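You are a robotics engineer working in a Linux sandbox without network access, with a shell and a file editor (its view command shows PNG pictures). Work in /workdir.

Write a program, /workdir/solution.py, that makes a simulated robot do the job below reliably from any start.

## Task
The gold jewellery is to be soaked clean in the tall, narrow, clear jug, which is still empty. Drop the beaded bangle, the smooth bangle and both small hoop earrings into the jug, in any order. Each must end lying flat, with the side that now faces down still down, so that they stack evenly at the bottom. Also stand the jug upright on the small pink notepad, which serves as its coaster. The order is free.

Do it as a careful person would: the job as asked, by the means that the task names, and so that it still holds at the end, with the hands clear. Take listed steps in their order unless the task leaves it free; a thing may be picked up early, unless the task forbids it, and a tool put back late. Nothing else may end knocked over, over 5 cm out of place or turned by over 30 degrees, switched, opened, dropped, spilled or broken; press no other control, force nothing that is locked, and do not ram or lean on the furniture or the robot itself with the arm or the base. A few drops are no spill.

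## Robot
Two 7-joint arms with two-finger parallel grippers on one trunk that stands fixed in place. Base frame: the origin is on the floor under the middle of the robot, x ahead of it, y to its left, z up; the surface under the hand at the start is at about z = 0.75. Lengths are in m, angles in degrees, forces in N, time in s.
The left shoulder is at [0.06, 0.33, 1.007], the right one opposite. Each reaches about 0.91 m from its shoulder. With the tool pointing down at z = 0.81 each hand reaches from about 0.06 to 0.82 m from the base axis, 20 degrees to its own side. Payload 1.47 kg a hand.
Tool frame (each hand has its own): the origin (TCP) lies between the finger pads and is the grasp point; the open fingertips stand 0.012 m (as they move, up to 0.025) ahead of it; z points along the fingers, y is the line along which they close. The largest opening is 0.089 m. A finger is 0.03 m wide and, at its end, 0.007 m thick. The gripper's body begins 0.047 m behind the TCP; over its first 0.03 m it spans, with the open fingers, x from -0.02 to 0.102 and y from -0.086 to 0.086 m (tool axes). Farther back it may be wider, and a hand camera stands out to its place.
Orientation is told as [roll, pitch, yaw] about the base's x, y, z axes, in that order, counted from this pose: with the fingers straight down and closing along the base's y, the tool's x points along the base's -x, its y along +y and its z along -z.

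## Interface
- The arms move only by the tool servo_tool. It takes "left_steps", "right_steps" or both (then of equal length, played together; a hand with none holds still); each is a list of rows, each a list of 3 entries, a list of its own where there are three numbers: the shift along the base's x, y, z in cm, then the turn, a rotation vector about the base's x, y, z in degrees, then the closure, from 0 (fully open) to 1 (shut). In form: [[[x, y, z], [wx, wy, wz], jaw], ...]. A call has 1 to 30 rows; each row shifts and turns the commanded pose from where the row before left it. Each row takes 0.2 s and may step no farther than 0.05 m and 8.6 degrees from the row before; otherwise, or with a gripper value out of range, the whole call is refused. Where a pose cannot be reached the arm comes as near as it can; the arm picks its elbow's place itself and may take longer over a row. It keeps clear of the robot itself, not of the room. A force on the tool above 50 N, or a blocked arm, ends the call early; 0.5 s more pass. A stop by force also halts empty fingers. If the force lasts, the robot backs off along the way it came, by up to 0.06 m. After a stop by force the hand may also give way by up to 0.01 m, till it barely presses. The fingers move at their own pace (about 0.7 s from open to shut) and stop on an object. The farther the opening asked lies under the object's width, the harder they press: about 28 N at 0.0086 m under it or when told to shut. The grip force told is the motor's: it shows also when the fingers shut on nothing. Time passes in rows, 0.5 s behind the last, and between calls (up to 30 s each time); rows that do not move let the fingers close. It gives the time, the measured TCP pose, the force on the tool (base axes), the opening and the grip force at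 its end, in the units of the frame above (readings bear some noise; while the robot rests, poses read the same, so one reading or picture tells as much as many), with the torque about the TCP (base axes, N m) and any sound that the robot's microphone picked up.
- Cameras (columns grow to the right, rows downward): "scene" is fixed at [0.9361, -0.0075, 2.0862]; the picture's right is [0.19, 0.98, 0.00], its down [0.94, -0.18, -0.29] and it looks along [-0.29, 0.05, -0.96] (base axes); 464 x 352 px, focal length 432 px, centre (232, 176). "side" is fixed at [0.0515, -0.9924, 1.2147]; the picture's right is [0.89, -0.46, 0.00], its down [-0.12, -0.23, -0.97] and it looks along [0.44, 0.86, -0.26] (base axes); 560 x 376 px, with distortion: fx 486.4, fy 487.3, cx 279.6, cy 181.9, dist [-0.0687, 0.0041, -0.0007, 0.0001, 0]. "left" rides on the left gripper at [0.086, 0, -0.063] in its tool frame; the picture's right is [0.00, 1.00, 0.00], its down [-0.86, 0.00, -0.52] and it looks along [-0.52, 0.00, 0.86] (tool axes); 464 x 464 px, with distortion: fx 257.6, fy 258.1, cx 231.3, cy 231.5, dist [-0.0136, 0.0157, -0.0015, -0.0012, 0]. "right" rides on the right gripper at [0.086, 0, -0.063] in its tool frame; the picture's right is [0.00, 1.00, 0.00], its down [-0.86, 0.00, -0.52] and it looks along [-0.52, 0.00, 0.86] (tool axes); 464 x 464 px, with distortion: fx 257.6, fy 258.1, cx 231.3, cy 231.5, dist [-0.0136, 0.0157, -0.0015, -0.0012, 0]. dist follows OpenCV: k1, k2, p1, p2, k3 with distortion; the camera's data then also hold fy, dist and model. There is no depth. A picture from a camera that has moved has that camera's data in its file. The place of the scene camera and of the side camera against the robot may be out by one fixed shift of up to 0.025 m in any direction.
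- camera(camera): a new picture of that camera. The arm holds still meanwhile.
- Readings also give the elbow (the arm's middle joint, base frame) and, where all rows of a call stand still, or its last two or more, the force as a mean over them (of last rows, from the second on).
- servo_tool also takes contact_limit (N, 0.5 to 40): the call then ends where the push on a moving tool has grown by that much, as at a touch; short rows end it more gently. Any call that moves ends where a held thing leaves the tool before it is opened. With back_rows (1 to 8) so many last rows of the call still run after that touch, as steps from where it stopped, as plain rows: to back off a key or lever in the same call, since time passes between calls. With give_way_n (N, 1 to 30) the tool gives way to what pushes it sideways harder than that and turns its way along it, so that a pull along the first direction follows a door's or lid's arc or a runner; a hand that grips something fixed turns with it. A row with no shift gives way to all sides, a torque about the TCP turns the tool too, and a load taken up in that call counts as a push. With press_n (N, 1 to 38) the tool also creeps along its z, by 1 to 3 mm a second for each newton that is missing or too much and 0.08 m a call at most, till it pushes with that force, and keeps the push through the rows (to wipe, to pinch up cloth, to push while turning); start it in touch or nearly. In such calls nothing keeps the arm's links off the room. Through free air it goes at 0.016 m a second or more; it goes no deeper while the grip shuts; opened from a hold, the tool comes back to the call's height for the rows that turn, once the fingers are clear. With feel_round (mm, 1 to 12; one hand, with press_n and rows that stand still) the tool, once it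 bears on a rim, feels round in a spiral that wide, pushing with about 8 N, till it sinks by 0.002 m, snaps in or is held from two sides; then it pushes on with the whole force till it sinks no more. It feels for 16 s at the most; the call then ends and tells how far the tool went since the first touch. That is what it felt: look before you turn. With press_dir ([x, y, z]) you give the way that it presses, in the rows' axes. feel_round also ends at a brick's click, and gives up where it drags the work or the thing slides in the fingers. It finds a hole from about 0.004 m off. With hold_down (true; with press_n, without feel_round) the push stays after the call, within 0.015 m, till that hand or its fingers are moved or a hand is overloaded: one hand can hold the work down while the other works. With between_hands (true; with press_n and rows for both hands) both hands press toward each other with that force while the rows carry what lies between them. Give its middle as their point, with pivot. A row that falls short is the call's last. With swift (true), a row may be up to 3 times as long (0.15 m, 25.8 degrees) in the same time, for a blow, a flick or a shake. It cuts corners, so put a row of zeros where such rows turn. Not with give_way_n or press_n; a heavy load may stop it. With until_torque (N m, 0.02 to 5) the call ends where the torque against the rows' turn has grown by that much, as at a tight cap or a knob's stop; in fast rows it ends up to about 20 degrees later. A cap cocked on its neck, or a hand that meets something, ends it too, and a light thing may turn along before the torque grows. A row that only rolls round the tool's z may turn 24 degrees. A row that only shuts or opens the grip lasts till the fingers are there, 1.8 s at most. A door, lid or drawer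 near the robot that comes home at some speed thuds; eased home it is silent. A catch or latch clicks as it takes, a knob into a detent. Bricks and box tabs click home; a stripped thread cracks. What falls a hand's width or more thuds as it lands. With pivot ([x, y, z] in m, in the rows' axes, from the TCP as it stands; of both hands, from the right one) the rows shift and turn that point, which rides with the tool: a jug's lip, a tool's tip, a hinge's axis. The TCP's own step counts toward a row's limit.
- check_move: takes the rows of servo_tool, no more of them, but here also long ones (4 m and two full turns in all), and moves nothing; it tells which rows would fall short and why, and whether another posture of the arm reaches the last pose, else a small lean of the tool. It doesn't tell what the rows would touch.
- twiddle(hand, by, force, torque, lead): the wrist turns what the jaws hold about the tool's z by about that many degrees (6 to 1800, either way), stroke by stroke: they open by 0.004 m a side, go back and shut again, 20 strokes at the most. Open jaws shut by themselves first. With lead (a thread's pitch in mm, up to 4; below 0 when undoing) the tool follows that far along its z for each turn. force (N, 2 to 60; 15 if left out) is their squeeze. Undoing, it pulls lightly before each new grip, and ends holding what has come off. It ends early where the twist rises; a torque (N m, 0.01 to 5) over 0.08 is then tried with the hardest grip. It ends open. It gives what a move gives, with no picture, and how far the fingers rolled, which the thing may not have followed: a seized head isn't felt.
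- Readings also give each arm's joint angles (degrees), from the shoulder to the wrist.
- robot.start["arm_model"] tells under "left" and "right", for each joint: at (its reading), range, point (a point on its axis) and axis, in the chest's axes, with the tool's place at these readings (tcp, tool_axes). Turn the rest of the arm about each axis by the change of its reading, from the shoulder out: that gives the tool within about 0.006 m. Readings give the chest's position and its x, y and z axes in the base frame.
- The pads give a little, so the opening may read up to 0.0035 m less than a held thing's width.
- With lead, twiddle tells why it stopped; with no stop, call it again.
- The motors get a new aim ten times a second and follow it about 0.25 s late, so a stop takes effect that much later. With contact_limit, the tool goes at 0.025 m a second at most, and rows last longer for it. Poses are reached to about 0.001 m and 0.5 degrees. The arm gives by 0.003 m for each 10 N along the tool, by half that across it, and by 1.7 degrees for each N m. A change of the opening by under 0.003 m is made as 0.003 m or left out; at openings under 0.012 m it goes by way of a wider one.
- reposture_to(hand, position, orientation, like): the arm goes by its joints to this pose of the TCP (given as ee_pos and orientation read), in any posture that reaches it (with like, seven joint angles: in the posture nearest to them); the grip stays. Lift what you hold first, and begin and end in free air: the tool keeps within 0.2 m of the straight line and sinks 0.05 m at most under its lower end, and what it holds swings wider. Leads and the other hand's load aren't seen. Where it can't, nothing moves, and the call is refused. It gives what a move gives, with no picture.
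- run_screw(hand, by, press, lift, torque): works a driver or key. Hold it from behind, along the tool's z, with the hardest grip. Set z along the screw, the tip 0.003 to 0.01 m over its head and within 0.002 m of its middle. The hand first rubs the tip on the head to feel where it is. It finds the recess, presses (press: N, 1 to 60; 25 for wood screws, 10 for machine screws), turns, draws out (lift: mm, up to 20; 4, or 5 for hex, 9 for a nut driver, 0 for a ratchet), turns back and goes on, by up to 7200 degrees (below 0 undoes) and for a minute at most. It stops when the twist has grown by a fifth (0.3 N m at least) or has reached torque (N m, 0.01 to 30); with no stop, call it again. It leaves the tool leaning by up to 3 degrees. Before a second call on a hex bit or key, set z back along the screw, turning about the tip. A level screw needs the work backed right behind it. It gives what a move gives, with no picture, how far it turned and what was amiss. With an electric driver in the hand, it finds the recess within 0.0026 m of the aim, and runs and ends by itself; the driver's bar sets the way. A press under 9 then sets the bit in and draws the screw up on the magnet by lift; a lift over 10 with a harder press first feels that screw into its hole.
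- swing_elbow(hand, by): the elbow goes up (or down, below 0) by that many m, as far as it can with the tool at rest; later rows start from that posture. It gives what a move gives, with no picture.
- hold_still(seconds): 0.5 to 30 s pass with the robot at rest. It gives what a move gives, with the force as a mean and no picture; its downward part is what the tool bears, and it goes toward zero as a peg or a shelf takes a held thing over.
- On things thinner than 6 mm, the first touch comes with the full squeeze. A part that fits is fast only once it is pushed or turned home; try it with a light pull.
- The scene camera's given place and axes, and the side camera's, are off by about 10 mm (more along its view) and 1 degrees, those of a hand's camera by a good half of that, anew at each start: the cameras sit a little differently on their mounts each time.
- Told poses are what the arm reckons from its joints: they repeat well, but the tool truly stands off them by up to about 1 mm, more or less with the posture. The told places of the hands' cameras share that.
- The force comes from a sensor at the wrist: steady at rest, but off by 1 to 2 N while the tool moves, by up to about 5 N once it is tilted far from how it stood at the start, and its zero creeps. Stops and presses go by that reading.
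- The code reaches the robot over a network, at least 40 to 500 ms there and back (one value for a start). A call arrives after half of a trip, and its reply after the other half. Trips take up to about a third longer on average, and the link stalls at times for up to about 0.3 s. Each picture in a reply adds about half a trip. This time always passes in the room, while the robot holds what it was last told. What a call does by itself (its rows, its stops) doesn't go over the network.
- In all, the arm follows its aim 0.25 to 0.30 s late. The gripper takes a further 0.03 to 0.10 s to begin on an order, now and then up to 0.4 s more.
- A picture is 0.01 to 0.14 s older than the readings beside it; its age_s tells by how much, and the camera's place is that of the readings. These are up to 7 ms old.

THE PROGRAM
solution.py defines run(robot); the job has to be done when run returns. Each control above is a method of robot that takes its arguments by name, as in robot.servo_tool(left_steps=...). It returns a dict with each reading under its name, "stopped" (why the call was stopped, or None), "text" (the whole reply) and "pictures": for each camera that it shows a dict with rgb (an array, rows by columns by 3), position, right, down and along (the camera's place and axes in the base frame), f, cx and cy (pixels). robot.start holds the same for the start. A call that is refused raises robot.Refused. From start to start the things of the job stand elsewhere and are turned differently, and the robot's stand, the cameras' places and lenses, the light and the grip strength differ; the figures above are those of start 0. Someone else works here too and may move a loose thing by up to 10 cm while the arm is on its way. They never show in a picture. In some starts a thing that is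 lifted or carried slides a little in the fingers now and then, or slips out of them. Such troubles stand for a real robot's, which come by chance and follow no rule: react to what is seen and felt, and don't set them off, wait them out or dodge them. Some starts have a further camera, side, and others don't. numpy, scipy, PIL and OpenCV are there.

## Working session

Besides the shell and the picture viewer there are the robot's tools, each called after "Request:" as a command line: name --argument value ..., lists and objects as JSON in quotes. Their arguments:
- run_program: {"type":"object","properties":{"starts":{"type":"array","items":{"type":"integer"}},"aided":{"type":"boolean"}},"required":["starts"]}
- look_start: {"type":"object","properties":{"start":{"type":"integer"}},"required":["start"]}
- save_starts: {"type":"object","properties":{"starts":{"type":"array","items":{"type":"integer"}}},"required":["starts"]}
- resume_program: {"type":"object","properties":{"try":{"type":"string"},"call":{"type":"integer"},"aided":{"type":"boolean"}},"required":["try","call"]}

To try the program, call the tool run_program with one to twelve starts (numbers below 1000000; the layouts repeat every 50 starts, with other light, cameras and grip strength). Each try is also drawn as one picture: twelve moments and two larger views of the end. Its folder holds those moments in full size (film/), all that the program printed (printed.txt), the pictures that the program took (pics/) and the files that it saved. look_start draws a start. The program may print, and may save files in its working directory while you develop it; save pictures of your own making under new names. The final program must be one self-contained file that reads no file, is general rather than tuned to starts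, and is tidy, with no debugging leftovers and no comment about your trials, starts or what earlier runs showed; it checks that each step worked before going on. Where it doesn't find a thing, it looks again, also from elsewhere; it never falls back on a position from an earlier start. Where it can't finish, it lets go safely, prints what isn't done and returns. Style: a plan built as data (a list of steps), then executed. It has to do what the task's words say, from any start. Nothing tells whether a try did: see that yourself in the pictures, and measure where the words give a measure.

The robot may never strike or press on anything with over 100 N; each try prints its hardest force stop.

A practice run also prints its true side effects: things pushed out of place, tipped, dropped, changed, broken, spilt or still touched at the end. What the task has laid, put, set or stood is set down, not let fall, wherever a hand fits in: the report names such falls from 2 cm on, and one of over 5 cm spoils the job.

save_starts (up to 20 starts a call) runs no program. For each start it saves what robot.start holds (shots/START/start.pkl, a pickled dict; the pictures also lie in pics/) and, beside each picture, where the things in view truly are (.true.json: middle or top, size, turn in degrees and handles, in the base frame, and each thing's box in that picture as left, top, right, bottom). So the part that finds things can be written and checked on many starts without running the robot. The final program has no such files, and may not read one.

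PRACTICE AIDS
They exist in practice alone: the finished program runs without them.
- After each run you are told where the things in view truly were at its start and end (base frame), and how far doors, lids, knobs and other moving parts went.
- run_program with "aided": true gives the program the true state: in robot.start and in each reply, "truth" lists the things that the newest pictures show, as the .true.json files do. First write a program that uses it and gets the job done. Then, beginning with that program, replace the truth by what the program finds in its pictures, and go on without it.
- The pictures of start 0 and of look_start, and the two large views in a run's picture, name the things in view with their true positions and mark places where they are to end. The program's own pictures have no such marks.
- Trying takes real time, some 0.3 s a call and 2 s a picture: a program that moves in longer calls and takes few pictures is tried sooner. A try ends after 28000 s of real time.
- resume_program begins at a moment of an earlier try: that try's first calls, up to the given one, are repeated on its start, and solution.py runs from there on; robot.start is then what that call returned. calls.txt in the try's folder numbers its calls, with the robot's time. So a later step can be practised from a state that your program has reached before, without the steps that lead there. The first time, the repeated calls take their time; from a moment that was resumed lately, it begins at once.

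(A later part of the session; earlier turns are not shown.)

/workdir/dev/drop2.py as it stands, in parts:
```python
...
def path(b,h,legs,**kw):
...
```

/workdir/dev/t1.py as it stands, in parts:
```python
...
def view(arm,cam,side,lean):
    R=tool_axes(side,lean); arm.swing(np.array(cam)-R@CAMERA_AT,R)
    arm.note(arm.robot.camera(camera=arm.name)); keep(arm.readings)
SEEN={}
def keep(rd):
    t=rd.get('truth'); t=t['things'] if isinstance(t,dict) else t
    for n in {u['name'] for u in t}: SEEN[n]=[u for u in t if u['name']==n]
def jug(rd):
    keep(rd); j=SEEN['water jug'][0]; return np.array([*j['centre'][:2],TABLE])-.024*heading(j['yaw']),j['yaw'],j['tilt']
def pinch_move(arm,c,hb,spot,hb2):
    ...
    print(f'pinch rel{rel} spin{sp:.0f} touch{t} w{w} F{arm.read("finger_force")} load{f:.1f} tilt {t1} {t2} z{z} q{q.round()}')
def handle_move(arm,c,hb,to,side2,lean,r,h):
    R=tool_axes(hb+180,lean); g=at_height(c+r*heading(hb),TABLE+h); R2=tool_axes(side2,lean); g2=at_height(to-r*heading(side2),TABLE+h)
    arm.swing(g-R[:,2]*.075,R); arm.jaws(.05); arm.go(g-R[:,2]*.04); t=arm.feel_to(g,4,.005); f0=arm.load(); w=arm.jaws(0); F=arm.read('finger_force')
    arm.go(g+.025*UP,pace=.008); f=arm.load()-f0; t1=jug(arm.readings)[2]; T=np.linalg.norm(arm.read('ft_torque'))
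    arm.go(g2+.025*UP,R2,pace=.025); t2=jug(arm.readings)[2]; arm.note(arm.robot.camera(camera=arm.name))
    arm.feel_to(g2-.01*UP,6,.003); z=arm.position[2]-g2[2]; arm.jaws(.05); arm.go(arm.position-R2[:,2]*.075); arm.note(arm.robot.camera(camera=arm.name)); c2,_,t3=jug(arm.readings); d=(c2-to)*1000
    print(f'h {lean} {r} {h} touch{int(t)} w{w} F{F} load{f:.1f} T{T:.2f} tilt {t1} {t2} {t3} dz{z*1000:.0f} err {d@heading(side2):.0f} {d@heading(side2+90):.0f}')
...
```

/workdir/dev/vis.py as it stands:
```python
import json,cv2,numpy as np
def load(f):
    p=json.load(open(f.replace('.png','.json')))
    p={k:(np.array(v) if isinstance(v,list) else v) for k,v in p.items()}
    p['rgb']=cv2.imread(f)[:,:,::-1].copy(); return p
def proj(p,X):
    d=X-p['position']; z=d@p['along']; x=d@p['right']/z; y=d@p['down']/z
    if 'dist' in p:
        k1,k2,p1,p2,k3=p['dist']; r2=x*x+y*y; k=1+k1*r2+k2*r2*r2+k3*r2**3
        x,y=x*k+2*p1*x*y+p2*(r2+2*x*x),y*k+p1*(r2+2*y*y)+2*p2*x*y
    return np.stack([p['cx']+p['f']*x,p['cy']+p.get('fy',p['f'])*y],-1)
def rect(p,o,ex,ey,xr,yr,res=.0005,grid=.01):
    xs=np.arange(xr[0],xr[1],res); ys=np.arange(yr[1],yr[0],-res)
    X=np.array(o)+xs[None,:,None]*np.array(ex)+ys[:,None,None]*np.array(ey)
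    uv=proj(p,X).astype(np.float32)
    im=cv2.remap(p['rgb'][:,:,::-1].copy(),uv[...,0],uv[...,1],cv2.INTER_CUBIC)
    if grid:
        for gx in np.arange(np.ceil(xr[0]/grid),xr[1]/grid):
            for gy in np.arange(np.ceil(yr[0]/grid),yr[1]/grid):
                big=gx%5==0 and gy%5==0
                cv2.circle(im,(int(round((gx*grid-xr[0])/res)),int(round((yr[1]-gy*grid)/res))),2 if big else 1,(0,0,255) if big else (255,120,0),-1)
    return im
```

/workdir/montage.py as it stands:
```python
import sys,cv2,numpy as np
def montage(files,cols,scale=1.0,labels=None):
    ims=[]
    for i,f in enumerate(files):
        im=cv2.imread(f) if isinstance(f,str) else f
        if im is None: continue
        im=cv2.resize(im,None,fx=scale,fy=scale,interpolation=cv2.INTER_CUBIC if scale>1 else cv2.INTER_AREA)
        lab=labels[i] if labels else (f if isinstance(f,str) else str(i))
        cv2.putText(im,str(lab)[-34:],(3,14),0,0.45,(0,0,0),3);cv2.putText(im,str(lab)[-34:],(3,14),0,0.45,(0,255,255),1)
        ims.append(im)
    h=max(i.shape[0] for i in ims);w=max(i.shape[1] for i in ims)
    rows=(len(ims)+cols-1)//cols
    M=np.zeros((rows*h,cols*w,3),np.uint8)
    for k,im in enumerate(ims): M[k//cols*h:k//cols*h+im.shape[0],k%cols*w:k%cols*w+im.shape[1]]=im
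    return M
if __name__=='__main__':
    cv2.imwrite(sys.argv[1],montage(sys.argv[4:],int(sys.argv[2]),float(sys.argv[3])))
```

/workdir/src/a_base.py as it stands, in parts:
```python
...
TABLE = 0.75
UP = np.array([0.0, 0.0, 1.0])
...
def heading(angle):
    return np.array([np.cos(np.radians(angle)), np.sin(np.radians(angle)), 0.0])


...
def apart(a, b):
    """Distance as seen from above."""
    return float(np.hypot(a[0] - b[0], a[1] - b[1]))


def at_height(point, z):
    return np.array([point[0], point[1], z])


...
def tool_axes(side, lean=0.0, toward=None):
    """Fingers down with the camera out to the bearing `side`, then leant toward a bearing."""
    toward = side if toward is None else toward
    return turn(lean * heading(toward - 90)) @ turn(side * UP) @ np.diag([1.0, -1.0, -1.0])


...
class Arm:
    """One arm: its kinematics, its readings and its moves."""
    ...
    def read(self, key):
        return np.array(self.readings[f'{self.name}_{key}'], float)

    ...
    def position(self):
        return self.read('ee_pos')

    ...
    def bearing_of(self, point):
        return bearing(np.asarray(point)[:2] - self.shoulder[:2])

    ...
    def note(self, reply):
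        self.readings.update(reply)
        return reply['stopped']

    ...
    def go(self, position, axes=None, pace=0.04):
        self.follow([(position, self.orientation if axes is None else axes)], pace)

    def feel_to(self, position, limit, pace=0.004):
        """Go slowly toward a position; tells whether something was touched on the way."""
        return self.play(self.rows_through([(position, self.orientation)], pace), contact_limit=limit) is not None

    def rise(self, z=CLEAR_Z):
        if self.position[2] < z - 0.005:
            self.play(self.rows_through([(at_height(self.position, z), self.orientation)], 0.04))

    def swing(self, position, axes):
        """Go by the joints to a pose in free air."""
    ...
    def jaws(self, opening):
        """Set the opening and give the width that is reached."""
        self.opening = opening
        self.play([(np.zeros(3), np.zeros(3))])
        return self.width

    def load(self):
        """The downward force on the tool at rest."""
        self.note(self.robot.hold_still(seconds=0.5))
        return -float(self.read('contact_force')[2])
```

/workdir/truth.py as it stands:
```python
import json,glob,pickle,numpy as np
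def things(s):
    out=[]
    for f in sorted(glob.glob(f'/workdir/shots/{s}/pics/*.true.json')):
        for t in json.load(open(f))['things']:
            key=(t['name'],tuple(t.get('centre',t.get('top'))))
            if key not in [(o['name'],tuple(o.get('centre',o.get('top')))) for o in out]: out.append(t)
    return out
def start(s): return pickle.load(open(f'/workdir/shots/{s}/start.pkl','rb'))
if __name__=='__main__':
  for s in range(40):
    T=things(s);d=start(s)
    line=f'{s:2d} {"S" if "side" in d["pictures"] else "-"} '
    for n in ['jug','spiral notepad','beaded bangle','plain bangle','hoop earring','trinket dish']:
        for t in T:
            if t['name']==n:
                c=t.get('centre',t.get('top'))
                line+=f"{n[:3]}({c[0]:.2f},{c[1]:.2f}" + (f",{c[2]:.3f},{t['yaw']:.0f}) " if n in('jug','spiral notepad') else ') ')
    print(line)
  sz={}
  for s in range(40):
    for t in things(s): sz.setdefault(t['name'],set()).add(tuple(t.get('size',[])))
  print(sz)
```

```bash
cd /workdir; grep -l "0.0179" runs/*/printed.txt; for f in $(grep -l "0.0179" runs/*/printed.txt | head -2); do echo $f; cut -c1-260 $f | head -50; done; grep -l "0.095\|\.095" dev/e*.py
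```

```text
runs/004_start23/printed.txt
runs/009_start10/printed.txt
runs/004_start23/printed.txt
   STOPPED stopped in row 3 (left hand): the arm was blocked (forearm on something outside); the commanded pose is now the measured one
   off left [ 0.1094 -0.1689 -0.0726] [-0.4  0.4 -0.4]
--- 45 0.085 0.172
at t 9.5 [0.5108, -0.1258, 0.9223] [0.4, -44.8, 21.9] F [0.0, 0.2, 0.0] T [-0.01, 0.0, -0.01] w 0.0489 0.1 q [87.1, -4.4, -72.4, 135.6, -120.2, -2.8, -67.8]
shut t 10.8 [0.5109, -0.1263, 0.9222] [0.4, -44.8, 21.8] F [-2.6, -0.1, 2.0] T [-0.25, -0.08, -0.01] w 0.0208 28.1 q [86.9, -4.5, -72.2, 135.7, -120.2, -2.6, -67.9]
[0.567, -0.103, 0.855] 0
   off right [-0.0011  0.0004 -0.0026] [ 0.4 -0.5  0. ]
lifted t 14.4 [0.5101, -0.126, 0.9551] [0.0, -44.7, 22.0] F [-0.1, -0.1, -8.5] T [-0.12, 0.3, 0.0] w 0.0208 28.2 q [68.9, -13.4, -53.5, 143.1, -84.2, 3.6, -107.5]
{'name': 'water jug', 'centre': [0.543, -0.113, 0.877], 'size': [0.175, 0.119, 0.21], 'yaw': -158.0, 'tilt': 18, 'foot_top_z': [0.75, 1.004], 'handles': [[0.48, -0.138, 0.928]]}
{'name': 'water jug', 'centre': [0.543, -0.113, 0.877], 'size': [0.175, 0.119, 0.21], 'yaw': -158.0, 'tilt': 18, 'foot_top_z': [0.75, 1.004], 'handles': [[0.48, -0.138, 0.928]]}
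   off right [0.0033 0.0003 0.0082] [-0.4  0.9  0. ]
   off right [-0.0043  0.0006 -0.01  ] [ 0.3 -0.1 -0.1]
{'name': 'water jug', 'centre': [0.51, -0.113, 0.855], 'size': [0.175, 0.119, 0.21], 'yaw': -162.0, 'tilt': 0, 'foot_top_z': [0.75, 0.96], 'handles': [[0.433, -0.138, 0.884]]}
--- 45 0.075 0.18
at t 36.2 [0.4621, -0.1288, 0.9305] [0.3, -44.9, 17.9] F [0.0, -0.2, -0.3] T [0.02, -0.02, 0.03] w 0.0491 0.0 q [54.6, -16.9, -36.0, 149.9, -100.6, 8.1, -85.0]
shut t 37.2 [0.4618, -0.1291, 0.9304] [0.3, -44.9, 17.9] F [-0.2, -1.2, 0.2] T [0.03, 0.02, 0.02] w 0.0312 27.7 q [54.5, -17.0, -36.0, 149.9, -100.6, 8.2, -85.0]
[0.51, -0.113, 0.855] 0
   off right [-0.0009  0.0001 -0.0018] [-0.1  0.3 -0. ]
lifted t 40.8 [0.4613, -0.1289, 0.9644] [0.3, -44.8, 17.9] F [-0.3, -0.1, -8.4] T [-0.06, 0.17, 0.0] w 0.0307 27.9 q [54.0, -23.9, -33.8, 152.3, -80.9, 12.4, -105.2]
{'name': 'water jug', 'centre': [0.481, -0.122, 0.884], 'size': [0.175, 0.119, 0.21], 'yaw': -162.0, 'tilt': 24, 'foot_top_z': [0.753, 1.015], 'handles': [[0.422, -0.141, 0.942]]}
{'name': 'water jug', 'centre': [0.481, -0.122, 0.884], 'size': [0.175, 0.119, 0.21], 'yaw': -162.0, 'tilt': 24, 'foot_top_z': [0.753, 1.015], 'handles': [[0.422, -0.141, 0.942]]}
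   off right [0.005  0.0024 0.0253] [-1.5  3.2 -0. ]
   off right [-0.0016  0.0001 -0.0016] [-0.1 -0.1 -0. ]
{'name': 'water jug', 'centre': [0.445, -0.139, 0.86], 'size': [0.175, 0.119, 0.21], 'yaw': -156.0, 'tilt': 5, 'foot_top_z': [0.747, 0.974], 'handles': [[0.373, -0.17, 0.895]]}
   off right [0.0191 0.0109 0.0072] [ 2.2 -5.5  1.4]
   off right [0.0194 0.0109 0.0072] [ 2.3 -5.5  1.4]
--- 70 0.082 0.172
at t 59.3 [0.3924, -0.163, 0.9224] [0.0, -70.0, 24.0] F [0.0, -0.5, 0.0] T [0.02, 0.0, 0.06] w 0.0489 0.1 q [65.8, -51.3, -58.3, 174.8, -161.7, 35.6, -55.6]
shut t 60.5 [0.3928, -0.1642, 0.923] [-0.1, -70.3, 24.0] F [-1.6, -4.1, 2.9] T [0.02, 0.0, -0.1] w 0.0307 28.3 q [65.5, -51.4, -58.4, 174.9, -162.1, 35.5, -55.6]
[0.439, -0.144, 0.855] 0
   off right [-0.0007  0.0018 -0.0016] [ 0.1 -0.2 -0.3]
lifted t 64.1 [0.392, -0.1629, 0.9564] [0.0, -70.0, 24.3] F [0.1, -0.2, -8.1] T [-0.1, 0.25, 0.03] w 0.0307 27.9 q [59.9, -55.3, -50.5, 173.5, -151.5, 28.8, -62.9]
{'name': 'water jug', 'centre': [0.411, -0.154, 0.883], 'size': [0.175, 0.119, 0.21], 'yaw': -156.0, 'tilt': 23, 'foot_top_z': [0.752, 1.014], 'handles': [[0.354, -0.179, 0.941]]}
{'name': 'water jug', 'centre': [0.411, -0.154, 0.883], 'size': [0.175, 0.119, 0.21], 'yaw': -156.0, 'tilt': 23, 'foot_top_z': [0.752, 1.014], 'handles': [[0.354, -0.179, 0.941]]}
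   STOPPED stopped in row 9 (right hand): the force on the tool passed its limit at 50 N (the readings are from after the stop); the commanded pose is now the measured one
   off right [ 0.0068 -0.0017  0.0262] [-2.   1.4  0.2]
   off right [0.0435 0.0148 0.0013] [-1.3  1.5  0.2]
{'name': 'water jug', 'centre': [0.395, -0.163, 0.87], 'size': [0.175, 0.119, 0.21], 'yaw': -156.0, 'tilt': 14, 'foot_top_z': [0.746, 0.995], 'handles': [[0.33, -0.193, 0.918]]}
--- 20 0.095 0.16
at t 84.5 [0.3298, -0.1918, 0.9102] [0.5, -20.0, 23.5] F [-0.2, -0.3, 0.0] T [0.04, -0.02, 0.0] w 0.0484 0.0 q [-40.2, -31.6, 46.7, 146.6, -136.4, -44.3, -46.8]
shut t 86.3 [0.3288, -0.1916, 0.9092] [0.3, -19.9, 23.6] F [-2.7, 0.1, 0.4] T [-0.07, 0.01, 0.03] w 0.0179 26.6 q [-40.2, -31.8, 46.9, 146.7, -136.4, -44.2, -46.6]
[0.372, -0.172, 0.855] 0
lifted t 89.7 [0.3292, -0.1926, 0.9441] [0.4, -19.7, 23.6] F [0.0, 0.0, -8.4] T [-0.21, 0.46, 0.0] w 0.0179 26.9 q [-40.6, -34.4, 44.7, 142.3, -139.0, -51.2, -44.2]
{'name': 'water jug', 'centre': [0.373, -0.173, 0.89], 'size': [0.175, 0.119, 0.21], 'yaw': -156.0, 'tilt': 0, 'foot_top_z': [0.784, 0.995], 'handles': [[0.299, -0.206, 0.919]]}
{'name': 'water jug', 'centre': [0.372, -0.173, 0.89], 'size': [0.175, 0.119, 0.21], 'yaw': -156.0, 'tilt': 0, 'foot_top_z': [0.784, 0.995], 'handles': [[0.299, -0.206, 0.919]]}
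{'name': 'water jug', 'centre': [0.373, -0.17, 0.855], 'size': [0.175, 0.119, 0.21], 'yaw': -157.0, 'tilt': 0, 'foot_top_z': [0.75, 0.96], 'handles': [[0.298, -0.201, 0.884]]}
--- 0 0.075 0.18
at t 109.0 [0.3264, -0.1905, 0.93] [0.4, 0.1, 23.0] F [0.4, -0.4, -0.3] T [0.05, 0.06, 0.0] w 0.0484 0.1 q [-69.0, -25.4, 78.7, 126.3, -151.3, -62.4, -28.8]
shut t 110.0 [0.326, -0.19, 0.9299] [0.0, 0.1, 23.1] F [0.2, -0.2, 0.1] T [0.01, 0.05, -0.05] w 0.0244 28.0 q [-68.7, -25.7, 78.6, 126.3, -151.3, -62.4, -28.6]
[0.373, -0.17, 0.855] 0
runs/009_start10/printed.txt
repo right [ -4. -35.   0. 123.  -0.  92. -94.] -> [ -4. -35.   0. 123.   0.  92. -94.] err 0.0 dt 1.9
repo left [  18.  -11.    0.   98.   -0.   92. -142.] -> [  19.  -11.   -0.   98.   -0.   92. -141.] err 0.0 dt 1.3
   STOPPED stopped in row 4 (left hand): the force on the tool passed its limit at 50 N (the readings are from after the stop); the commanded pose is now the measured one
   off left [-0.0002  0.0003  0.1383] [ 0.  -0.3  0.1]
hoop earring tilt 0 0.0353 26.5 [0.0, 0.4, 6.0]
   STOPPED stopped in row 5 (left hand): the held thing left the tool; the commanded pose is now the measured one
   off left [0.0314 0.0858 0.0002] [ 0.000e+00  1.000e-01 -1.157e+02]
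  held [-0.0024  0.0612 -0.2242] 66
hoop earring tilt 0 0.0353 27.9 [0.3, 0.0, 2.8]
   STOPPED stopped in row 8 (left hand): the held thing left the tool; the commanded pose is now the measured one
   off left [0.0004 0.0694 0.0007] [ -0.1   0.1 -63.8]
  held [ 0.0046 -0.0184 -0.2327] 85
   STOPPED stopped in row 6 (left hand): the force on the tool passed its limit at 52 N (the readings are from after the stop); the commanded pose is now the measured one
   off left [ 0.0127 -0.0064  0.0661] [2.8 2.8 0.6]
   STOPPED stopped in row 22 (left hand): the force on the tool passed its limit at 50 N (the readings are from after the stop); the commanded pose is now the measured one
   off left [ 0.0169 -0.006   0.0606] [4.4 3.  0.3]
hoop earring tilt 180 0.0 22.3 [-0.5, -0.4, -5.4]
   off left [ 0.0128 -0.0005  0.0322] [ 3.5  1.6 -0.1]
   off left [-0.0133  0.0015 -0.0338] [-3.8 -1.3 -0.1]
  held [ 0.0179  0.0715 -0.2499] 180
   STOPPED stopped in row 6 (left hand): the force on the tool passed its limit at 50 N (the readings are from after the stop); the commanded pose is now the measured one
   off left [ 0.0168 -0.0062  0.0501] [2.3 4.8 0.4]
   STOPPED stopped in row 17 (left hand): the force on the tool passed its limit at 51 N (the readings are from after the stop); the commanded pose is now the measured one
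   off left [ 0.0178 -0.0035  0.0519] [3.6 5.9 0.1]
hoop earring tilt 0 0.0 20.1 [-0.2, -0.9, 2.7]
   off left [ 0.0142 -0.0033  0.0255] [ 3.   4.1 -0.3]
   off left [-0.0158  0.0039 -0.0311] [-4.2 -4.9  0.4]
  held [ 0.0173  0.0721 -0.2501] 180
   STOPPED stopped in row 6 (left hand): the force on the tool passed its limit at 66 N (the readings are from after the stop); the commanded pose is now the measured one
   off left [0.0227 0.0012 0.0538] [ 5.1  1.7 -0.3]
   STOPPED stopped in row 23 (left hand): the force on the tool passed its limit at 52 N (the readings are from after the stop); the commanded pose is now the measured one
   off left [0.0258 0.0028 0.0559] [ 6.   2.3 -0.1]
hoop earring tilt 180 0.0 19.0 [-0.8, 1.7, 2.2]
   off left [0.0161 0.0052 0.0295] [ 4.2  0.9 -0.6]
   off left [-0.0174 -0.0043 -0.0341] [-5.4 -1.   0.2]
  held [ 0.0175  0.0713 -0.249 ] 180
   STOPPED stopped in row 6 (left hand): the force on the tool passed its limit at 60 N (the readings are from after the stop); the commanded pose is now the measured one
   off left [ 0.0247 -0.0013  0.0524] [ 4.9  1.6 -0.4]
   STOPPED stopped in row 23 (left hand): the force on the tool passed its limit at 51 N (the readings are from after the stop); the commanded pose is now the measured one
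   off left [ 0.0245 -0.0007  0.0546] [ 5.9  1.  -0.5]
hoop earring tilt 180 0.0 22.6 [-0.6, 0.4, 0.7]
   off left [0.0154 0.0032 0.0284] [ 4.4  0.7 -0.4]
   off left [-0.0161 -0.0024 -0.0336] [-5.1 -0.2  0.5]
  held [ 0.0175  0.0709 -0.25  ] 180
   STOPPED stopped in row 6 (left hand): the force on the tool passed its limit at 50 N (the readings are from after the stop); the commanded pose is now the measured one
   off left [0.0018 0.0004 0.0662] [ 0.1  0.7 -0.4]
   STOPPED stopped in row 20 (left hand): the force on the tool passed its limit at 54 N (the readings are from after the stop); the commanded pose is now the measured one
   off left [ 0.0142 -0.0026  0.0583] [ 2.6 -3.1 -0. ]
plain bangle tilt 0 0.0 22.5 [-0.7, 0.8, -0.1]
   off left [ 0.0155 -0.0003  0.0272] [ 1.9 -1.5 -0. ]
dev/e2.py
```

```bash
cd /workdir; python3 - <<'E'
s=open('dev/t1.py').read()
s=s[:s.index('def handle_move')]+'''
def handle_try(arm,L,lean,r,h,sgn,pic):
    arm.note(arm.robot.hold_still(seconds=.5)); c,hb,_=jug(arm.readings)
    R=tool_axes(hb+180,lean); g=at_height(c+r*heading(hb),TABLE+h)
    if apart(arm.position,g)>.1 or arm.position[2]>1.02: arm.swing(g-R[:,2]*.085,R)
    else: arm.go(g-R[:,2]*.07,R)
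    arm.jaws(.045); arm.go(g-R[:,2]*.02); t=arm.feel_to(g,4,.005); w=arm.jaws(0); F=arm.read('finger_force'); c1,_,t0=jug(arm.readings); f0=arm.read('contact_force')
    arm.go(g+.025*UP,pace=.008); f=arm.load(); t1=jug(arm.readings)[2]; T=np.linalg.norm(arm.read('ft_torque')); z=SEEN['water jug'][0]['foot_top_z'][0]
    if pic: arm.note(arm.robot.camera(camera='left')); arm.note(arm.robot.camera(camera='right'))
    d=sgn*.04*heading(hb+180)
    arm.go(g+.025*UP+d,pace=.03); arm.go(g+.025*UP,pace=.03); t2=jug(arm.readings)[2]
    arm.feel_to(g-.005*UP,7,.003); zz=arm.position[2]-g[2]
    if t2>5: arm.go(g,pace=.005)
    arm.jaws(.045); arm.go(arm.position-R[:,2]*.07); c2,_,t3=jug(arm.readings); d=(c2-c)*1000
    print(f'{lean} {r} {h} t{int(t)} w{w*1000:.1f} F{F:.0f} push{(c1-c)@heading(hb+180)*1000:.0f},{t0} load{f:.1f} T{T:.2f} tilt {t1} {t2} foot{(z-.75)*1000:.0f} dz{zz*1000:.0f} err {d@heading(hb+180):.0f}')
def run(robot):
    rd=dict(robot.start); L=Arm(robot,rd,'left'); R=Arm(robot,rd,'right'); keep(rd)
    R.rise(1.1); L.rise(1.1); L.swing(np.array([.47,.30,1.25]),tool_axes(0))
    view(R,(.55,-.05,1.22),15,31)
    c,hb,_=jug(rd); spot=np.array([.6,-.1,TABLE]) if SEEN['spiral notepad'][0]['centre'][0]>.75 else c
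    pinch_move(R,c,hb,spot,R.bearing_of(spot)+180)
    view(R,at_height(spot,1.14),R.bearing_of(spot),31)
    A=tool_axes(105,-40); L.swing(np.array([.5,.14,1.05]),A); L.go(np.array([.5,.10,.97]))
    F=R.read('joint angles'); k=int(abs(c[0])*1000)%2
    for lean,h in ([(40,.135),(25,.15)] if c[1]>-.02 else [(40,.15),(30,.14)]):
        for r in [.085,.08,.075,.07]:
            try: handle_try(R,L,lean,r,h,1,r==.075)
            except StepFailed as e: print(lean,r,h,e); R.jaws(.05); R.rise(1.05)
'''
open('dev/t2.py','w').write(s)
E
cat src/a_base.py dev/t2.py > solution.py
```

```text
(no output)
```

Request:
run_program --starts '[3,17,25,22]' --aided true

```text
start 3: the program ran to its end; ended at 174 s after 125 calls; force stops 0; side effects: none; picture: runs/028_start3/film.png
truly, at the start (base frame, m): beaded bangle middle [0.643, 0.194, 0.755], turned -79.0 degrees; jug top [0.603, -0.183, 0.758], turned -61.0 degrees; plain bangle middle [0.455, 0.276, 0.753], turned -67.0 degrees; hoop earring middle [0.64, 0.279, 0.752], turned 3.0 degrees; hoop earring middle [0.651, 0.077, 0.752], turned -30.0 degrees; water jug middle [0.615, -0.204, 0.855], turned -61.0 degrees; spiral notepad middle [0.891, -0.147, 0.754], turned 12.0 degrees; trinket dish middle [0.693, 0.365, 0.759], turned 0.0 degrees; scented candle middle [0.818, 0.247, 0.806], turned -40.0 degrees; scented candle middle [0.862, 0.342, 0.806], turned 0.0 degrees
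truly, at the end (base frame, m): beaded bangle middle [0.643, 0.194, 0.755], turned -79.0 degrees; jug top [0.608, -0.097, 0.758], turned -162.0 degrees; plain bangle middle [0.455, 0.276, 0.753], turned -67.0 degrees; hoop earring middle [0.64, 0.279, 0.752], turned 3.0 degrees; hoop earring middle [0.651, 0.077, 0.752], turned -30.0 degrees; water jug middle [0.585, -0.104, 0.855], turned -162.0 degrees; spiral notepad middle [0.891, -0.147, 0.754], turned 12.0 degrees; scented candle middle [0.818, 0.247, 0.806], turned -40.0 degrees; trinket dish middle [0.693, 0.365, 0.759], turned 0.0 degrees; notebook cover middle [0.54, -0.473, 0.757], turned to 0.0 degrees (shut 178.0, open 0.0)
truly, parts that move: notebook cover turns from 178 (shut) to 0 (open) degrees: 0 at the start, 0 to 0 on the way, 0 at the end
pinch rel-130 spin-96 touchFalse w0.0065 F0.1 load8.5 tilt 4 5 z0.9569 q[31. 30. -6. 74.  3. 76. 42.]
40 0.085 0.15 t0 w20.5 F28 push0,0 load5.0 T0.09 tilt 11 10 foot-2 dz22 err -4
40 0.08 0.15 t0 w16.7 F25 push-2,0 load7.6 T0.57 tilt 0 0 foot26 dz-1 err -13
40 0.075 0.15 the right arm fell short: out of reach
40 0.07 0.15 t0 w16.0 F27 push6,0 load7.8 T0.57 tilt 0 0 foot24 dz0 err 9
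30 0.085 0.14 t0 w20.5 F28 push-1,0 load4.0 T0.09 tilt 10 9 foot-2 dz21 err -1
30 0.08 0.14 t0 w10.6 F27 push-3,0 load7.9 T0.58 tilt 0 0 foot24 dz-0 err -1
30 0.075 0.14 t0 w10.6 F27 push2,0 load7.9 T0.57 tilt 0 4 foot23 dz9 err -1
30 0.07 0.14 t1 w10.6 F27 push5,0 load8.0 T0.58 tilt 0 0 foot20 dz4 err 8

start 17: the program ran to its end; ended at 189 s after 132 calls; force stops 0; side effects: none; picture: runs/028_start17/film.png
truly, at the start (base frame, m): beaded bangle middle [0.622, 0.325, 0.755], turned 0.0 degrees; jug top [0.445, 0.077, 0.758], turned -137.0 degrees; plain bangle middle [0.536, 0.218, 0.753], turned 174.0 degrees; hoop earring middle [0.627, 0.245, 0.752], turned -64.0 degrees; hoop earring middle [0.534, 0.325, 0.752], turned 110.0 degrees; water jug middle [0.427, 0.061, 0.855], turned -137.0 degrees; spiral notepad middle [0.831, 0.12, 0.754], turned 176.0 degrees; trinket dish middle [0.643, 0.415, 0.759], turned 0.0 degrees; notebook cover middle [0.49, -0.423, 0.757], turned to 0.0 degrees (shut 178.0, open 0.0); scented candle middle [0.768, 0.297, 0.806], turned -40.0 degrees
truly, at the end (base frame, m): beaded bangle middle [0.622, 0.325, 0.755], turned 0.0 degrees; jug top [0.622, -0.109, 0.758], turned -156.0 degrees; plain bangle middle [0.536, 0.218, 0.753], turned 174.0 degrees; hoop earring middle [0.627, 0.245, 0.752], turned -64.0 degrees; hoop earring middle [0.534, 0.325, 0.752], turned 110.0 degrees; water jug middle [0.6, -0.119, 0.855], turned -156.0 degrees; spiral notepad middle [0.831, 0.12, 0.754], turned 176.0 degrees; notebook cover middle [0.49, -0.423, 0.757], turned to 0.0 degrees (shut 178.0, open 0.0); scented candle middle [0.768, 0.297, 0.806], turned -40.0 degrees; trinket dish middle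 [0.643, 0.415, 0.759], turned 0.0 degrees; soft leather tie belt middle [0.807, -0.362, 0.768], its own corners [[0.794, -0.378, 0.779], [0.819, -0.347, 0.776], [0.812, -0.343, 0.754], [0.787, -0.373, 0.754]], 8% lying open; green pen middle [0.513, -0.514, 0.763], turned -1.0 degrees
truly, parts that move: notebook cover turns from 178 (shut) to 0 (open) degrees: 0 at the start, 0 to 0 on the way, 0 at the end
pinch rel90 spin-20 touchFalse w0.0067 F0.1 load8.3 tilt 4 4 z0.9548 q[24. 23. -7. 84.  3. 73. -6.]
40 0.085 0.135 t0 w20.4 F21 push0,0 load4.2 T0.18 tilt 10 9 foot-2 dz23 err -0
40 0.08 0.135 t0 w14.1 F21 push-1,0 load8.6 T0.53 tilt 1 1 foot20 dz2 err 0
40 0.075 0.135 t1 w13.7 F21 push2,0 load8.8 T0.50 tilt 1 1 foot18 dz4 err 5
40 0.07 0.135 t1 w13.7 F20 push6,0 load8.6 T0.54 tilt 1 1 foot14 dz5 err 10
25 0.085 0.15 t0 w20.4 F21 push0,0 load5.8 T0.21 tilt 10 8 foot-2 dz20 err -2
25 0.08 0.15 t0 w22.6 F18 push0,0 load6.1 T0.24 tilt 13 9 foot-3 dz16 err -7
25 0.075 0.15 t0 w10.7 F20 push0,0 load8.6 T0.44 tilt 0 0 foot24 dz-0 err 2
25 0.07 0.15 t0 w10.7 F21 push4,0 load8.7 T0.44 tilt 0 0 foot22 dz1 err 7

start 25: the program ran to its end; ended at 191 s after 131 calls; force stops 0; side effects: none; picture: runs/028_start25/film.png
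truly, at the start (base frame, m): beaded bangle middle [0.605, 0.149, 0.755], turned -53.0 degrees; plain bangle middle [0.422, 0.279, 0.753], turned 67.0 degrees; hoop earring middle [0.52, 0.334, 0.752], turned -167.0 degrees; hoop earring middle [0.451, -0.007, 0.752], turned 172.0 degrees; water jug middle [0.582, -0.031, 0.855], turned 108.0 degrees; spiral notepad middle [0.885, -0.011, 0.754], turned 56.0 degrees; trinket dish middle [0.643, 0.365, 0.759], turned 0.0 degrees
truly, at the end (base frame, m): beaded bangle middle [0.605, 0.149, 0.755], turned -53.0 degrees; jug top [0.619, -0.084, 0.758], turned -157.0 degrees; plain bangle middle [0.422, 0.279, 0.753], turned 67.0 degrees; hoop earring middle [0.52, 0.334, 0.752], turned -167.0 degrees; hoop earring middle [0.451, -0.007, 0.752], turned 172.0 degrees; water jug middle [0.597, -0.094, 0.855], turned -157.0 degrees; spiral notepad middle [0.885, -0.011, 0.754], turned 56.0 degrees; scented candle middle [0.768, 0.247, 0.806], turned -40.0 degrees; trinket dish middle [0.643, 0.365, 0.759], turned 0.0 degrees; notebook cover middle [0.49, -0.473, 0.757], turned to 0.0 degrees (shut 178.0, open 0.0); scented candle middle [0.812, 0.342, 0.806], turned 0.0 degrees; round tray middle [0.825, 0.288, 0.757], turned 0.0 degrees; soft leather tie belt middle [0.807, -0.412, 0.768], its own corners [[0.794, -0.428, 0.779], [0.819, -0.397, 0.776], [0.812, -0.393, 0.754], [0.787, -0.423, 0.754]], 8% lying open; scented candle middle [0.865, 0.268, 0.8], turned -75.0 degrees
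truly, parts that move: notebook cover turns from 178 (shut) to 0 (open) degrees: 0 at the start, 0 to 0 on the way, 0 at the end
pinch rel130 spin95 touchFalse w0.0064 F0.0 load8.3 tilt 8 8 z0.9655 q[ 13.  30.   9.  74.  -5.  77. -40.]
40 0.085 0.15 t0 w20.3 F21 push0,0 load3.7 T0.19 tilt 11 8 foot-3 dz19 err -1
40 0.08 0.15 t0 w16.3 F19 push-4,0 load7.6 T0.65 tilt 0 0 foot26 dz-2 err -4
40 0.075 0.15 t0 w14.7 F21 push0,0 load7.8 T0.56 tilt 0 0 foot26 dz-2 err 2
40 0.07 0.15 t1 w17.3 F20 push4,0 load7.9 T0.58 tilt 1 0 foot20 dz3 err 7
30 0.085 0.14 t0 w20.3 F21 push-1,0 load3.6 T0.03 tilt 10 9 foot-2 dz22 err -2
30 0.08 0.14 t0 w10.9 F20 push-2,0 load8.2 T0.55 tilt 0 0 foot24 dz-0 err -1
30 0.075 0.14 t0 w10.9 F19 push1,0 load8.0 T0.60 tilt 0 0 foot22 dz1 err 3
30 0.07 0.14 t1 w10.9 F19 push6,0 load8.2 T0.58 tilt 1 4 foot19 dz12 err -4

start 22: the program ran to its end; ended at 204 s after 130 calls; force stops 0; side effects: none; picture: runs/028_start22/film.png
truly, at the start (base frame, m): beaded bangle middle [0.618, 0.243, 0.755], turned -127.0 degrees; jug top [0.605, 0.052, 0.758], turned -140.0 degrees; plain bangle middle [0.401, 0.278, 0.753], turned -167.0 degrees; hoop earring middle [0.759, 0.022, 0.752], turned -120.0 degrees; hoop earring middle [0.507, 0.304, 0.752], turned 177.0 degrees; water jug middle [0.587, 0.037, 0.855], turned -140.0 degrees; spiral notepad middle [0.834, -0.202, 0.754], turned -179.0 degrees; trinket dish middle [0.643, 0.365, 0.759], turned 0.0 degrees
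truly, at the end (base frame, m): beaded bangle middle [0.618, 0.243, 0.755], turned -127.0 degrees; jug top [0.615, -0.113, 0.758], turned -152.0 degrees; plain bangle middle [0.401, 0.278, 0.753], turned -167.0 degrees; hoop earring middle [0.759, 0.022, 0.752], turned -120.0 degrees; hoop earring middle [0.507, 0.304, 0.752], turned 177.0 degrees; water jug middle [0.594, -0.124, 0.855], turned -152.0 degrees; spiral notepad middle [0.834, -0.202, 0.754], turned -179.0 degrees; scented candle middle [0.768, 0.247, 0.806], turned -40.0 degrees; trinket dish middle [0.643, 0.365, 0.759], turned 0.0 degrees; notebook cover middle [0.49, -0.473, 0.757], turned to 0.0 degrees (shut 178.0, open 0.0); soft leather tie belt middle [0.807, -0.412, 0.768], its own corners [[0.794, -0.428, 0.779], [0.819, -0.397, 0.776], [0.812, -0.393, 0.754], [0.787, -0.423, 0.754]], 8% lying open; scented candle middle [0.812, 0.342, 0.806], turned 0.0 degrees; round tray middle [0.825, 0.288, 0.757], turned 0.0 degrees; scented candle middle [0.865, 0.268, 0.8], turned -75.0 degrees
truly, parts that move: notebook cover turns from 178 (shut) to 0 (open) degrees: 0 at the start, 0 to 0 on the way, 0 at the end
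pinch rel70 spin-17 touchFalse w0.0065 F0.2 load8.3 tilt 4 3 z0.9558 q[22. 20. -4. 90.  2. 71. 14.]
40 0.085 0.135 t0 w20.4 F26 push-1,0 load4.2 T0.09 tilt 10 10 foot-2 dz26 err -0
40 0.08 0.135 t0 w14.3 F26 push0,0 load9.2 T0.55 tilt 0 0 foot22 dz0 err 0
40 0.075 0.135 t1 w13.9 F26 push2,0 load9.1 T0.52 tilt 0 1 foot18 dz2 err 4
40 0.07 0.135 t1 w13.6 F26 push5,0 load9.0 T0.54 tilt 1 1 foot17 dz6 err 9
25 0.085 0.15 t0 w20.4 F26 push0,0 load5.8 T0.06 tilt 10 10 foot-2 dz24 err -0
25 0.08 0.15 t0 w23.1 F21 push-3,2 load8.7 T0.44 tilt 11 11 foot-1 dz22 err -8
25 0.075 0.15 t0 w10.9 F25 push-1,0 load8.7 T0.55 tilt 0 0 foot26 dz-1 err 2
25 0.07 0.15 t0 w10.9 F26 push3,0 load8.6 T0.53 tilt 0 0 foot22 dz1 err 6
```

```bash
cd /workdir; ls runs/028_start17/pics/*.png | tail -5;  ls runs/028_start25/pics/*.png | tail -4; python3 montage.py pics/m0.png 4 1.0 $(ls runs/028_start17/pics/*.png | tail -4) $(ls runs/028_start25/pics/*.png | tail -4)
```

```text
runs/028_start17/pics/024_right.png
runs/028_start17/pics/071_left.png
runs/028_start17/pics/072_right.png
runs/028_start17/pics/138_left.png
runs/028_start17/pics/139_right.png
runs/028_start25/pics/071_left.png
runs/028_start25/pics/072_right.png
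runs/028_start25/pics/136_left.png
runs/028_start25/pics/138_right.png
```

View /workdir/pics/m0.png

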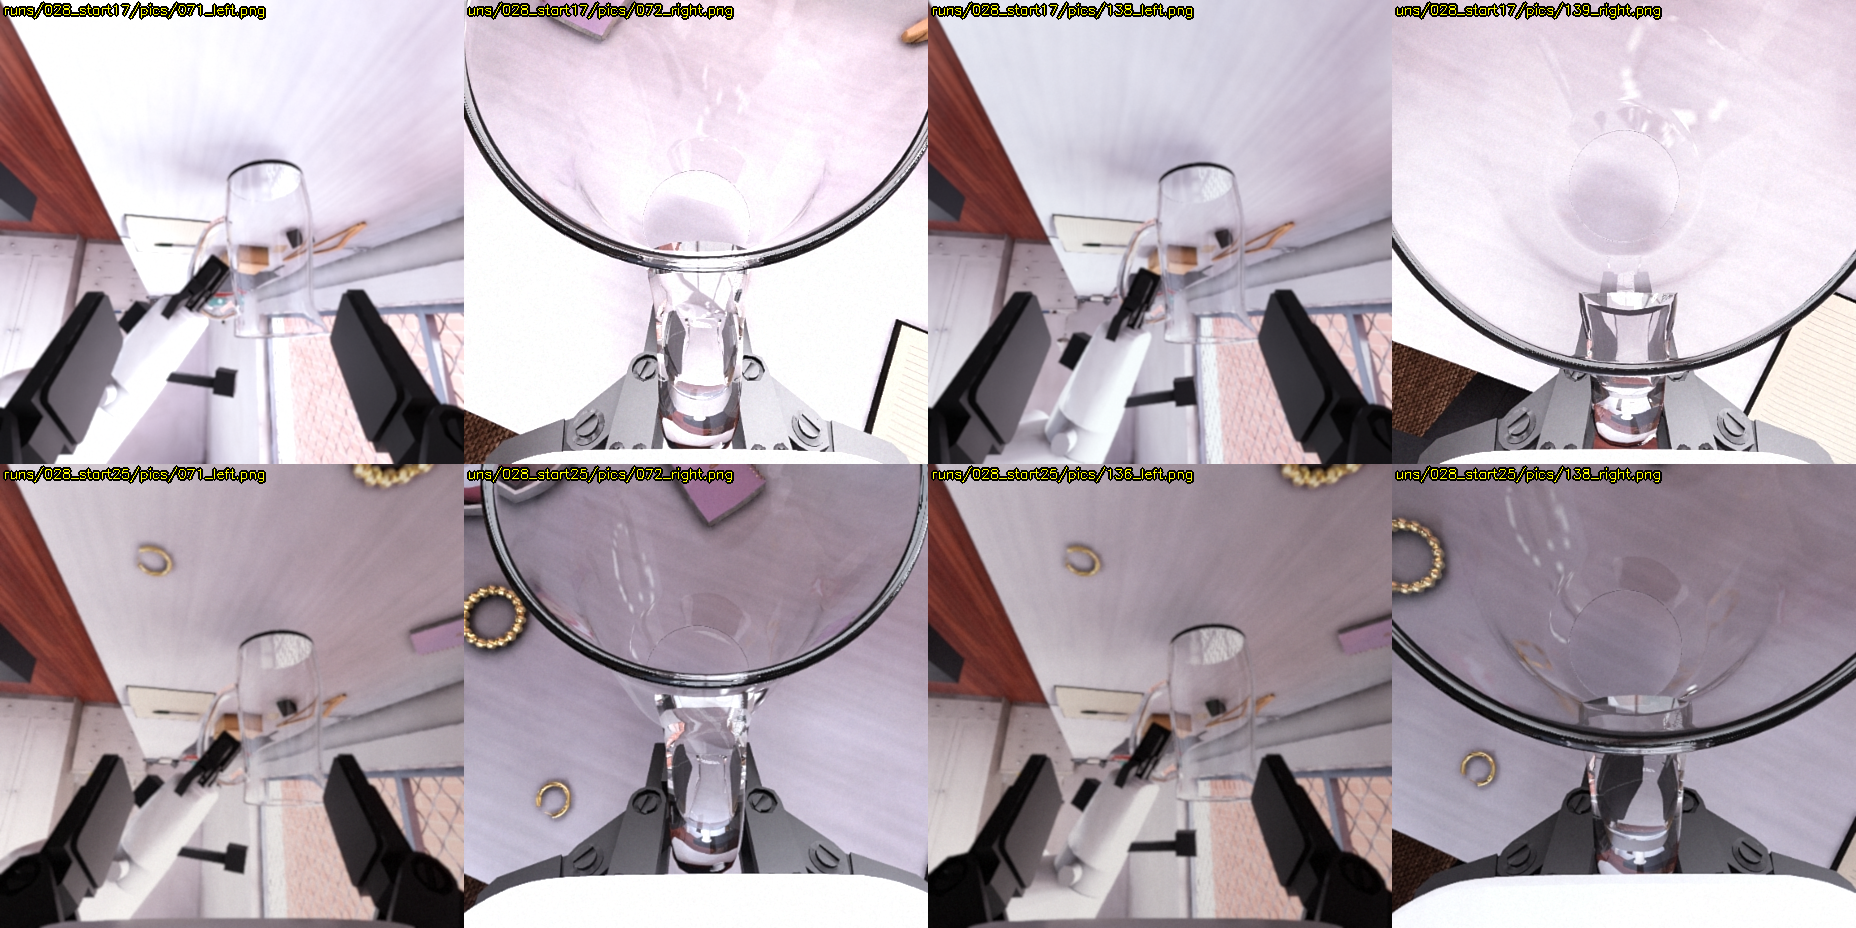

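```bash
cd /workdir; python3 montage.py pics/m0.png 6 0.68 $(for s in 1 17 18 31; do ls runs/027_start$s/pics/*.png | grep -v 000_ | head -6; done)
```

```text
(no output)
```

View /workdir/pics/m0.png

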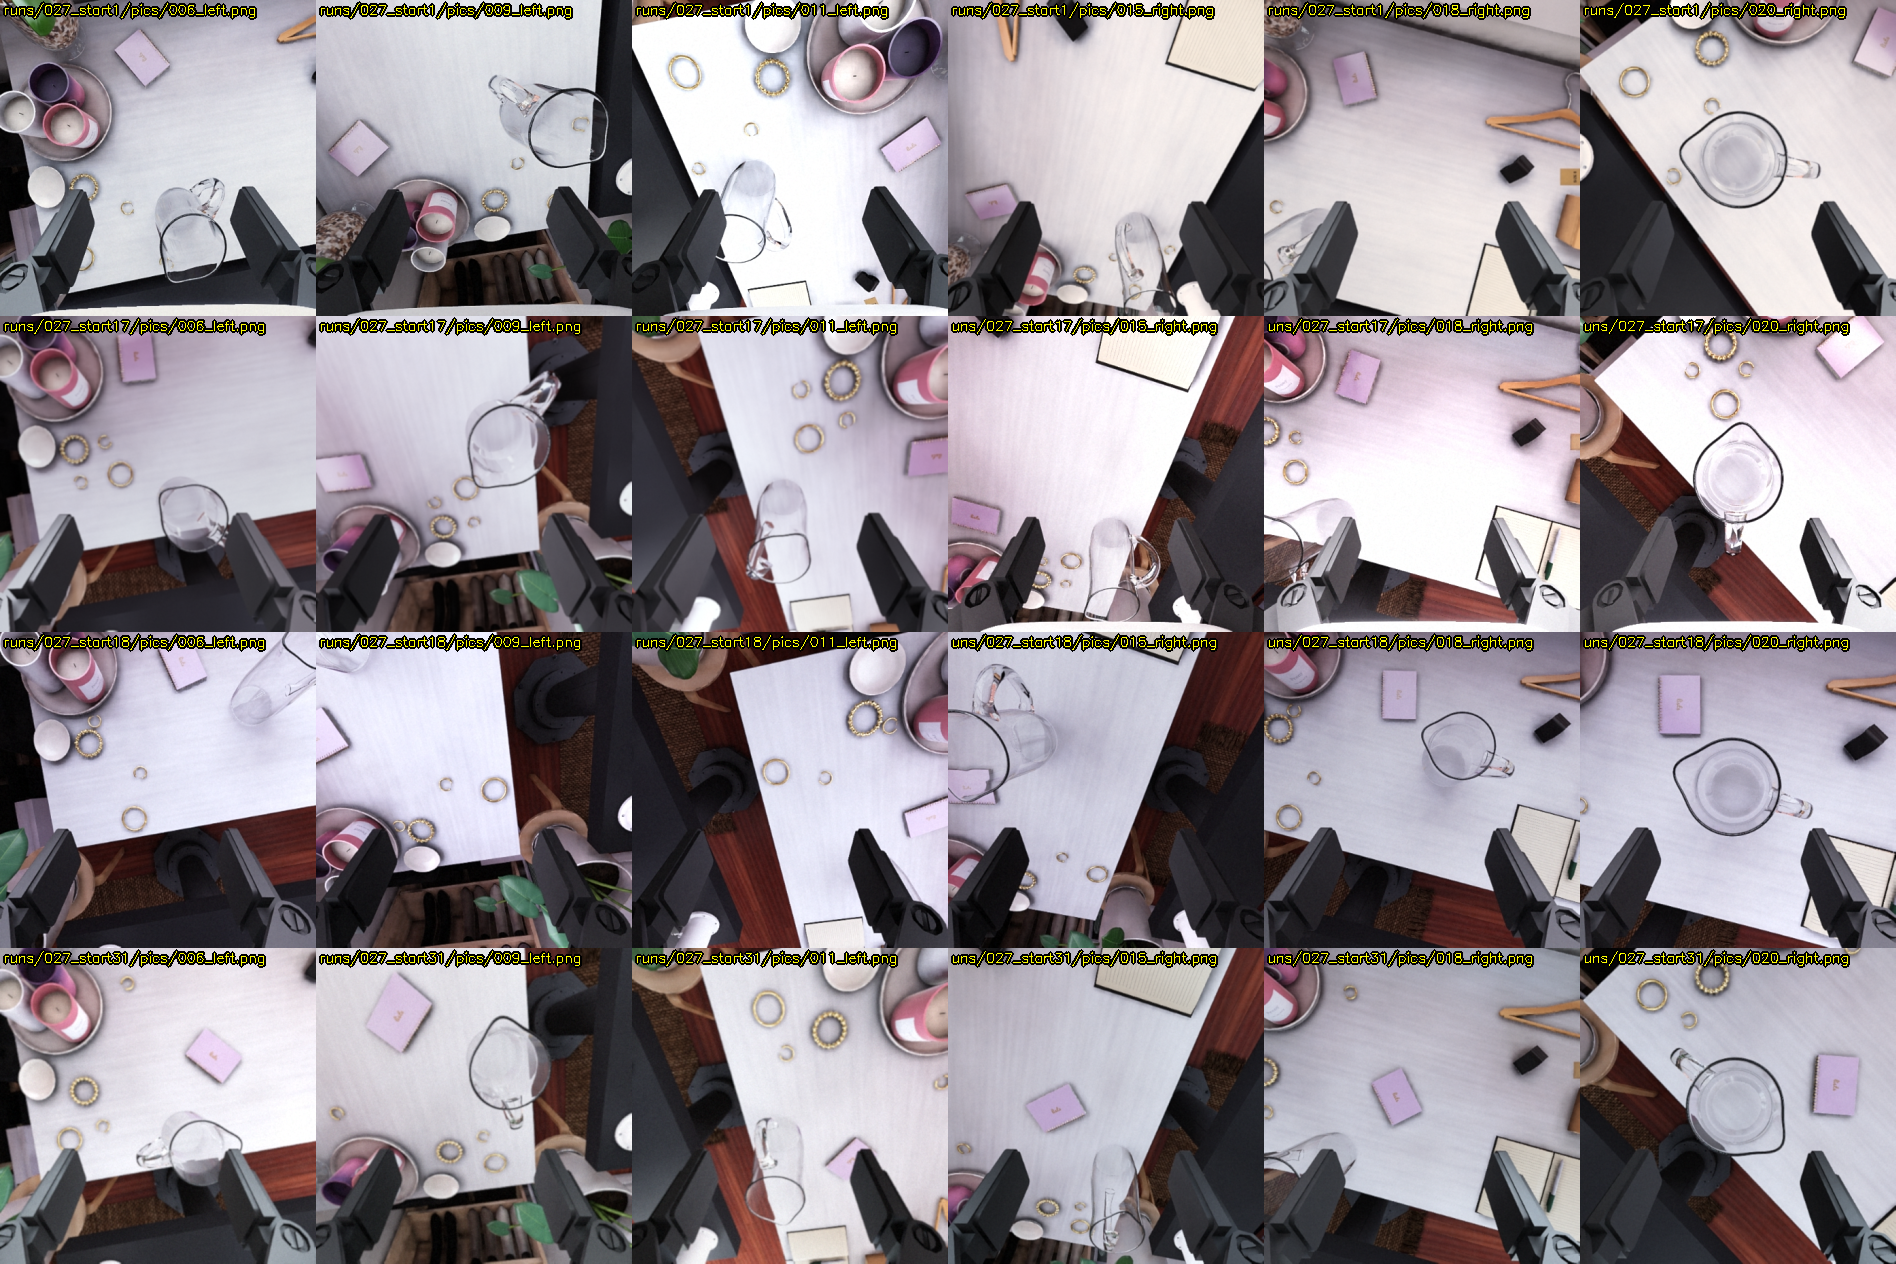

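```bash
cd /workdir; cat > dev/f1.py <<'E'
import sys,glob; sys.path[:0]=['/workdir','/workdir/dev']
import numpy as np,cv2
from vis import load,proj,rect
from truth import things
from montage import montage
ims=[];lab=[]
for s in [1,17,18,31,0,3]:
    fs=[f for f in sorted(glob.glob(f'runs/027_start{s}/pics/*.png')) if '000_' not in f]
    T=things(s)
    p=load(fs[2]); row=[]
    for n in ['hoop earring','plain bangle','beaded bangle']:
        t=[t for t in T if t['name']==n][0]
        im=rect(p,t['centre'],[1,0,0],[0,1,0],(-.06,.06),(-.06,.06),.0008,0).astype(np.float32)
        g=(np.minimum(im[...,1],im[...,2])-im[...,0])/(im[...,1]+im[...,0]+20); g-=np.median(g)
        ims+= [im.astype(np.uint8),cv2.cvtColor(np.clip(60+g*900,0,255).astype(np.uint8),cv2.COLOR_GRAY2BGR)]; lab+=[s,'']
    j=[t for t in T if t['name']=='water jug'][0]; a=np.radians(j['yaw']); ex=np.array([np.cos(a),np.sin(a),0]); c=np.array([*j['centre'][:2],.96])-.024*ex
    for f in (fs[5],fs[0]):
        ims.append(rect(load(f),c,ex,np.cross([0,0,1],ex),(-.075,.075),(-.075,.075),.001,0)); lab.append('')
cv2.imwrite('pics/m0.png',montage(ims,8,1.4,lab))
E
python3 dev/f1.py
```

```text
(no output)
```

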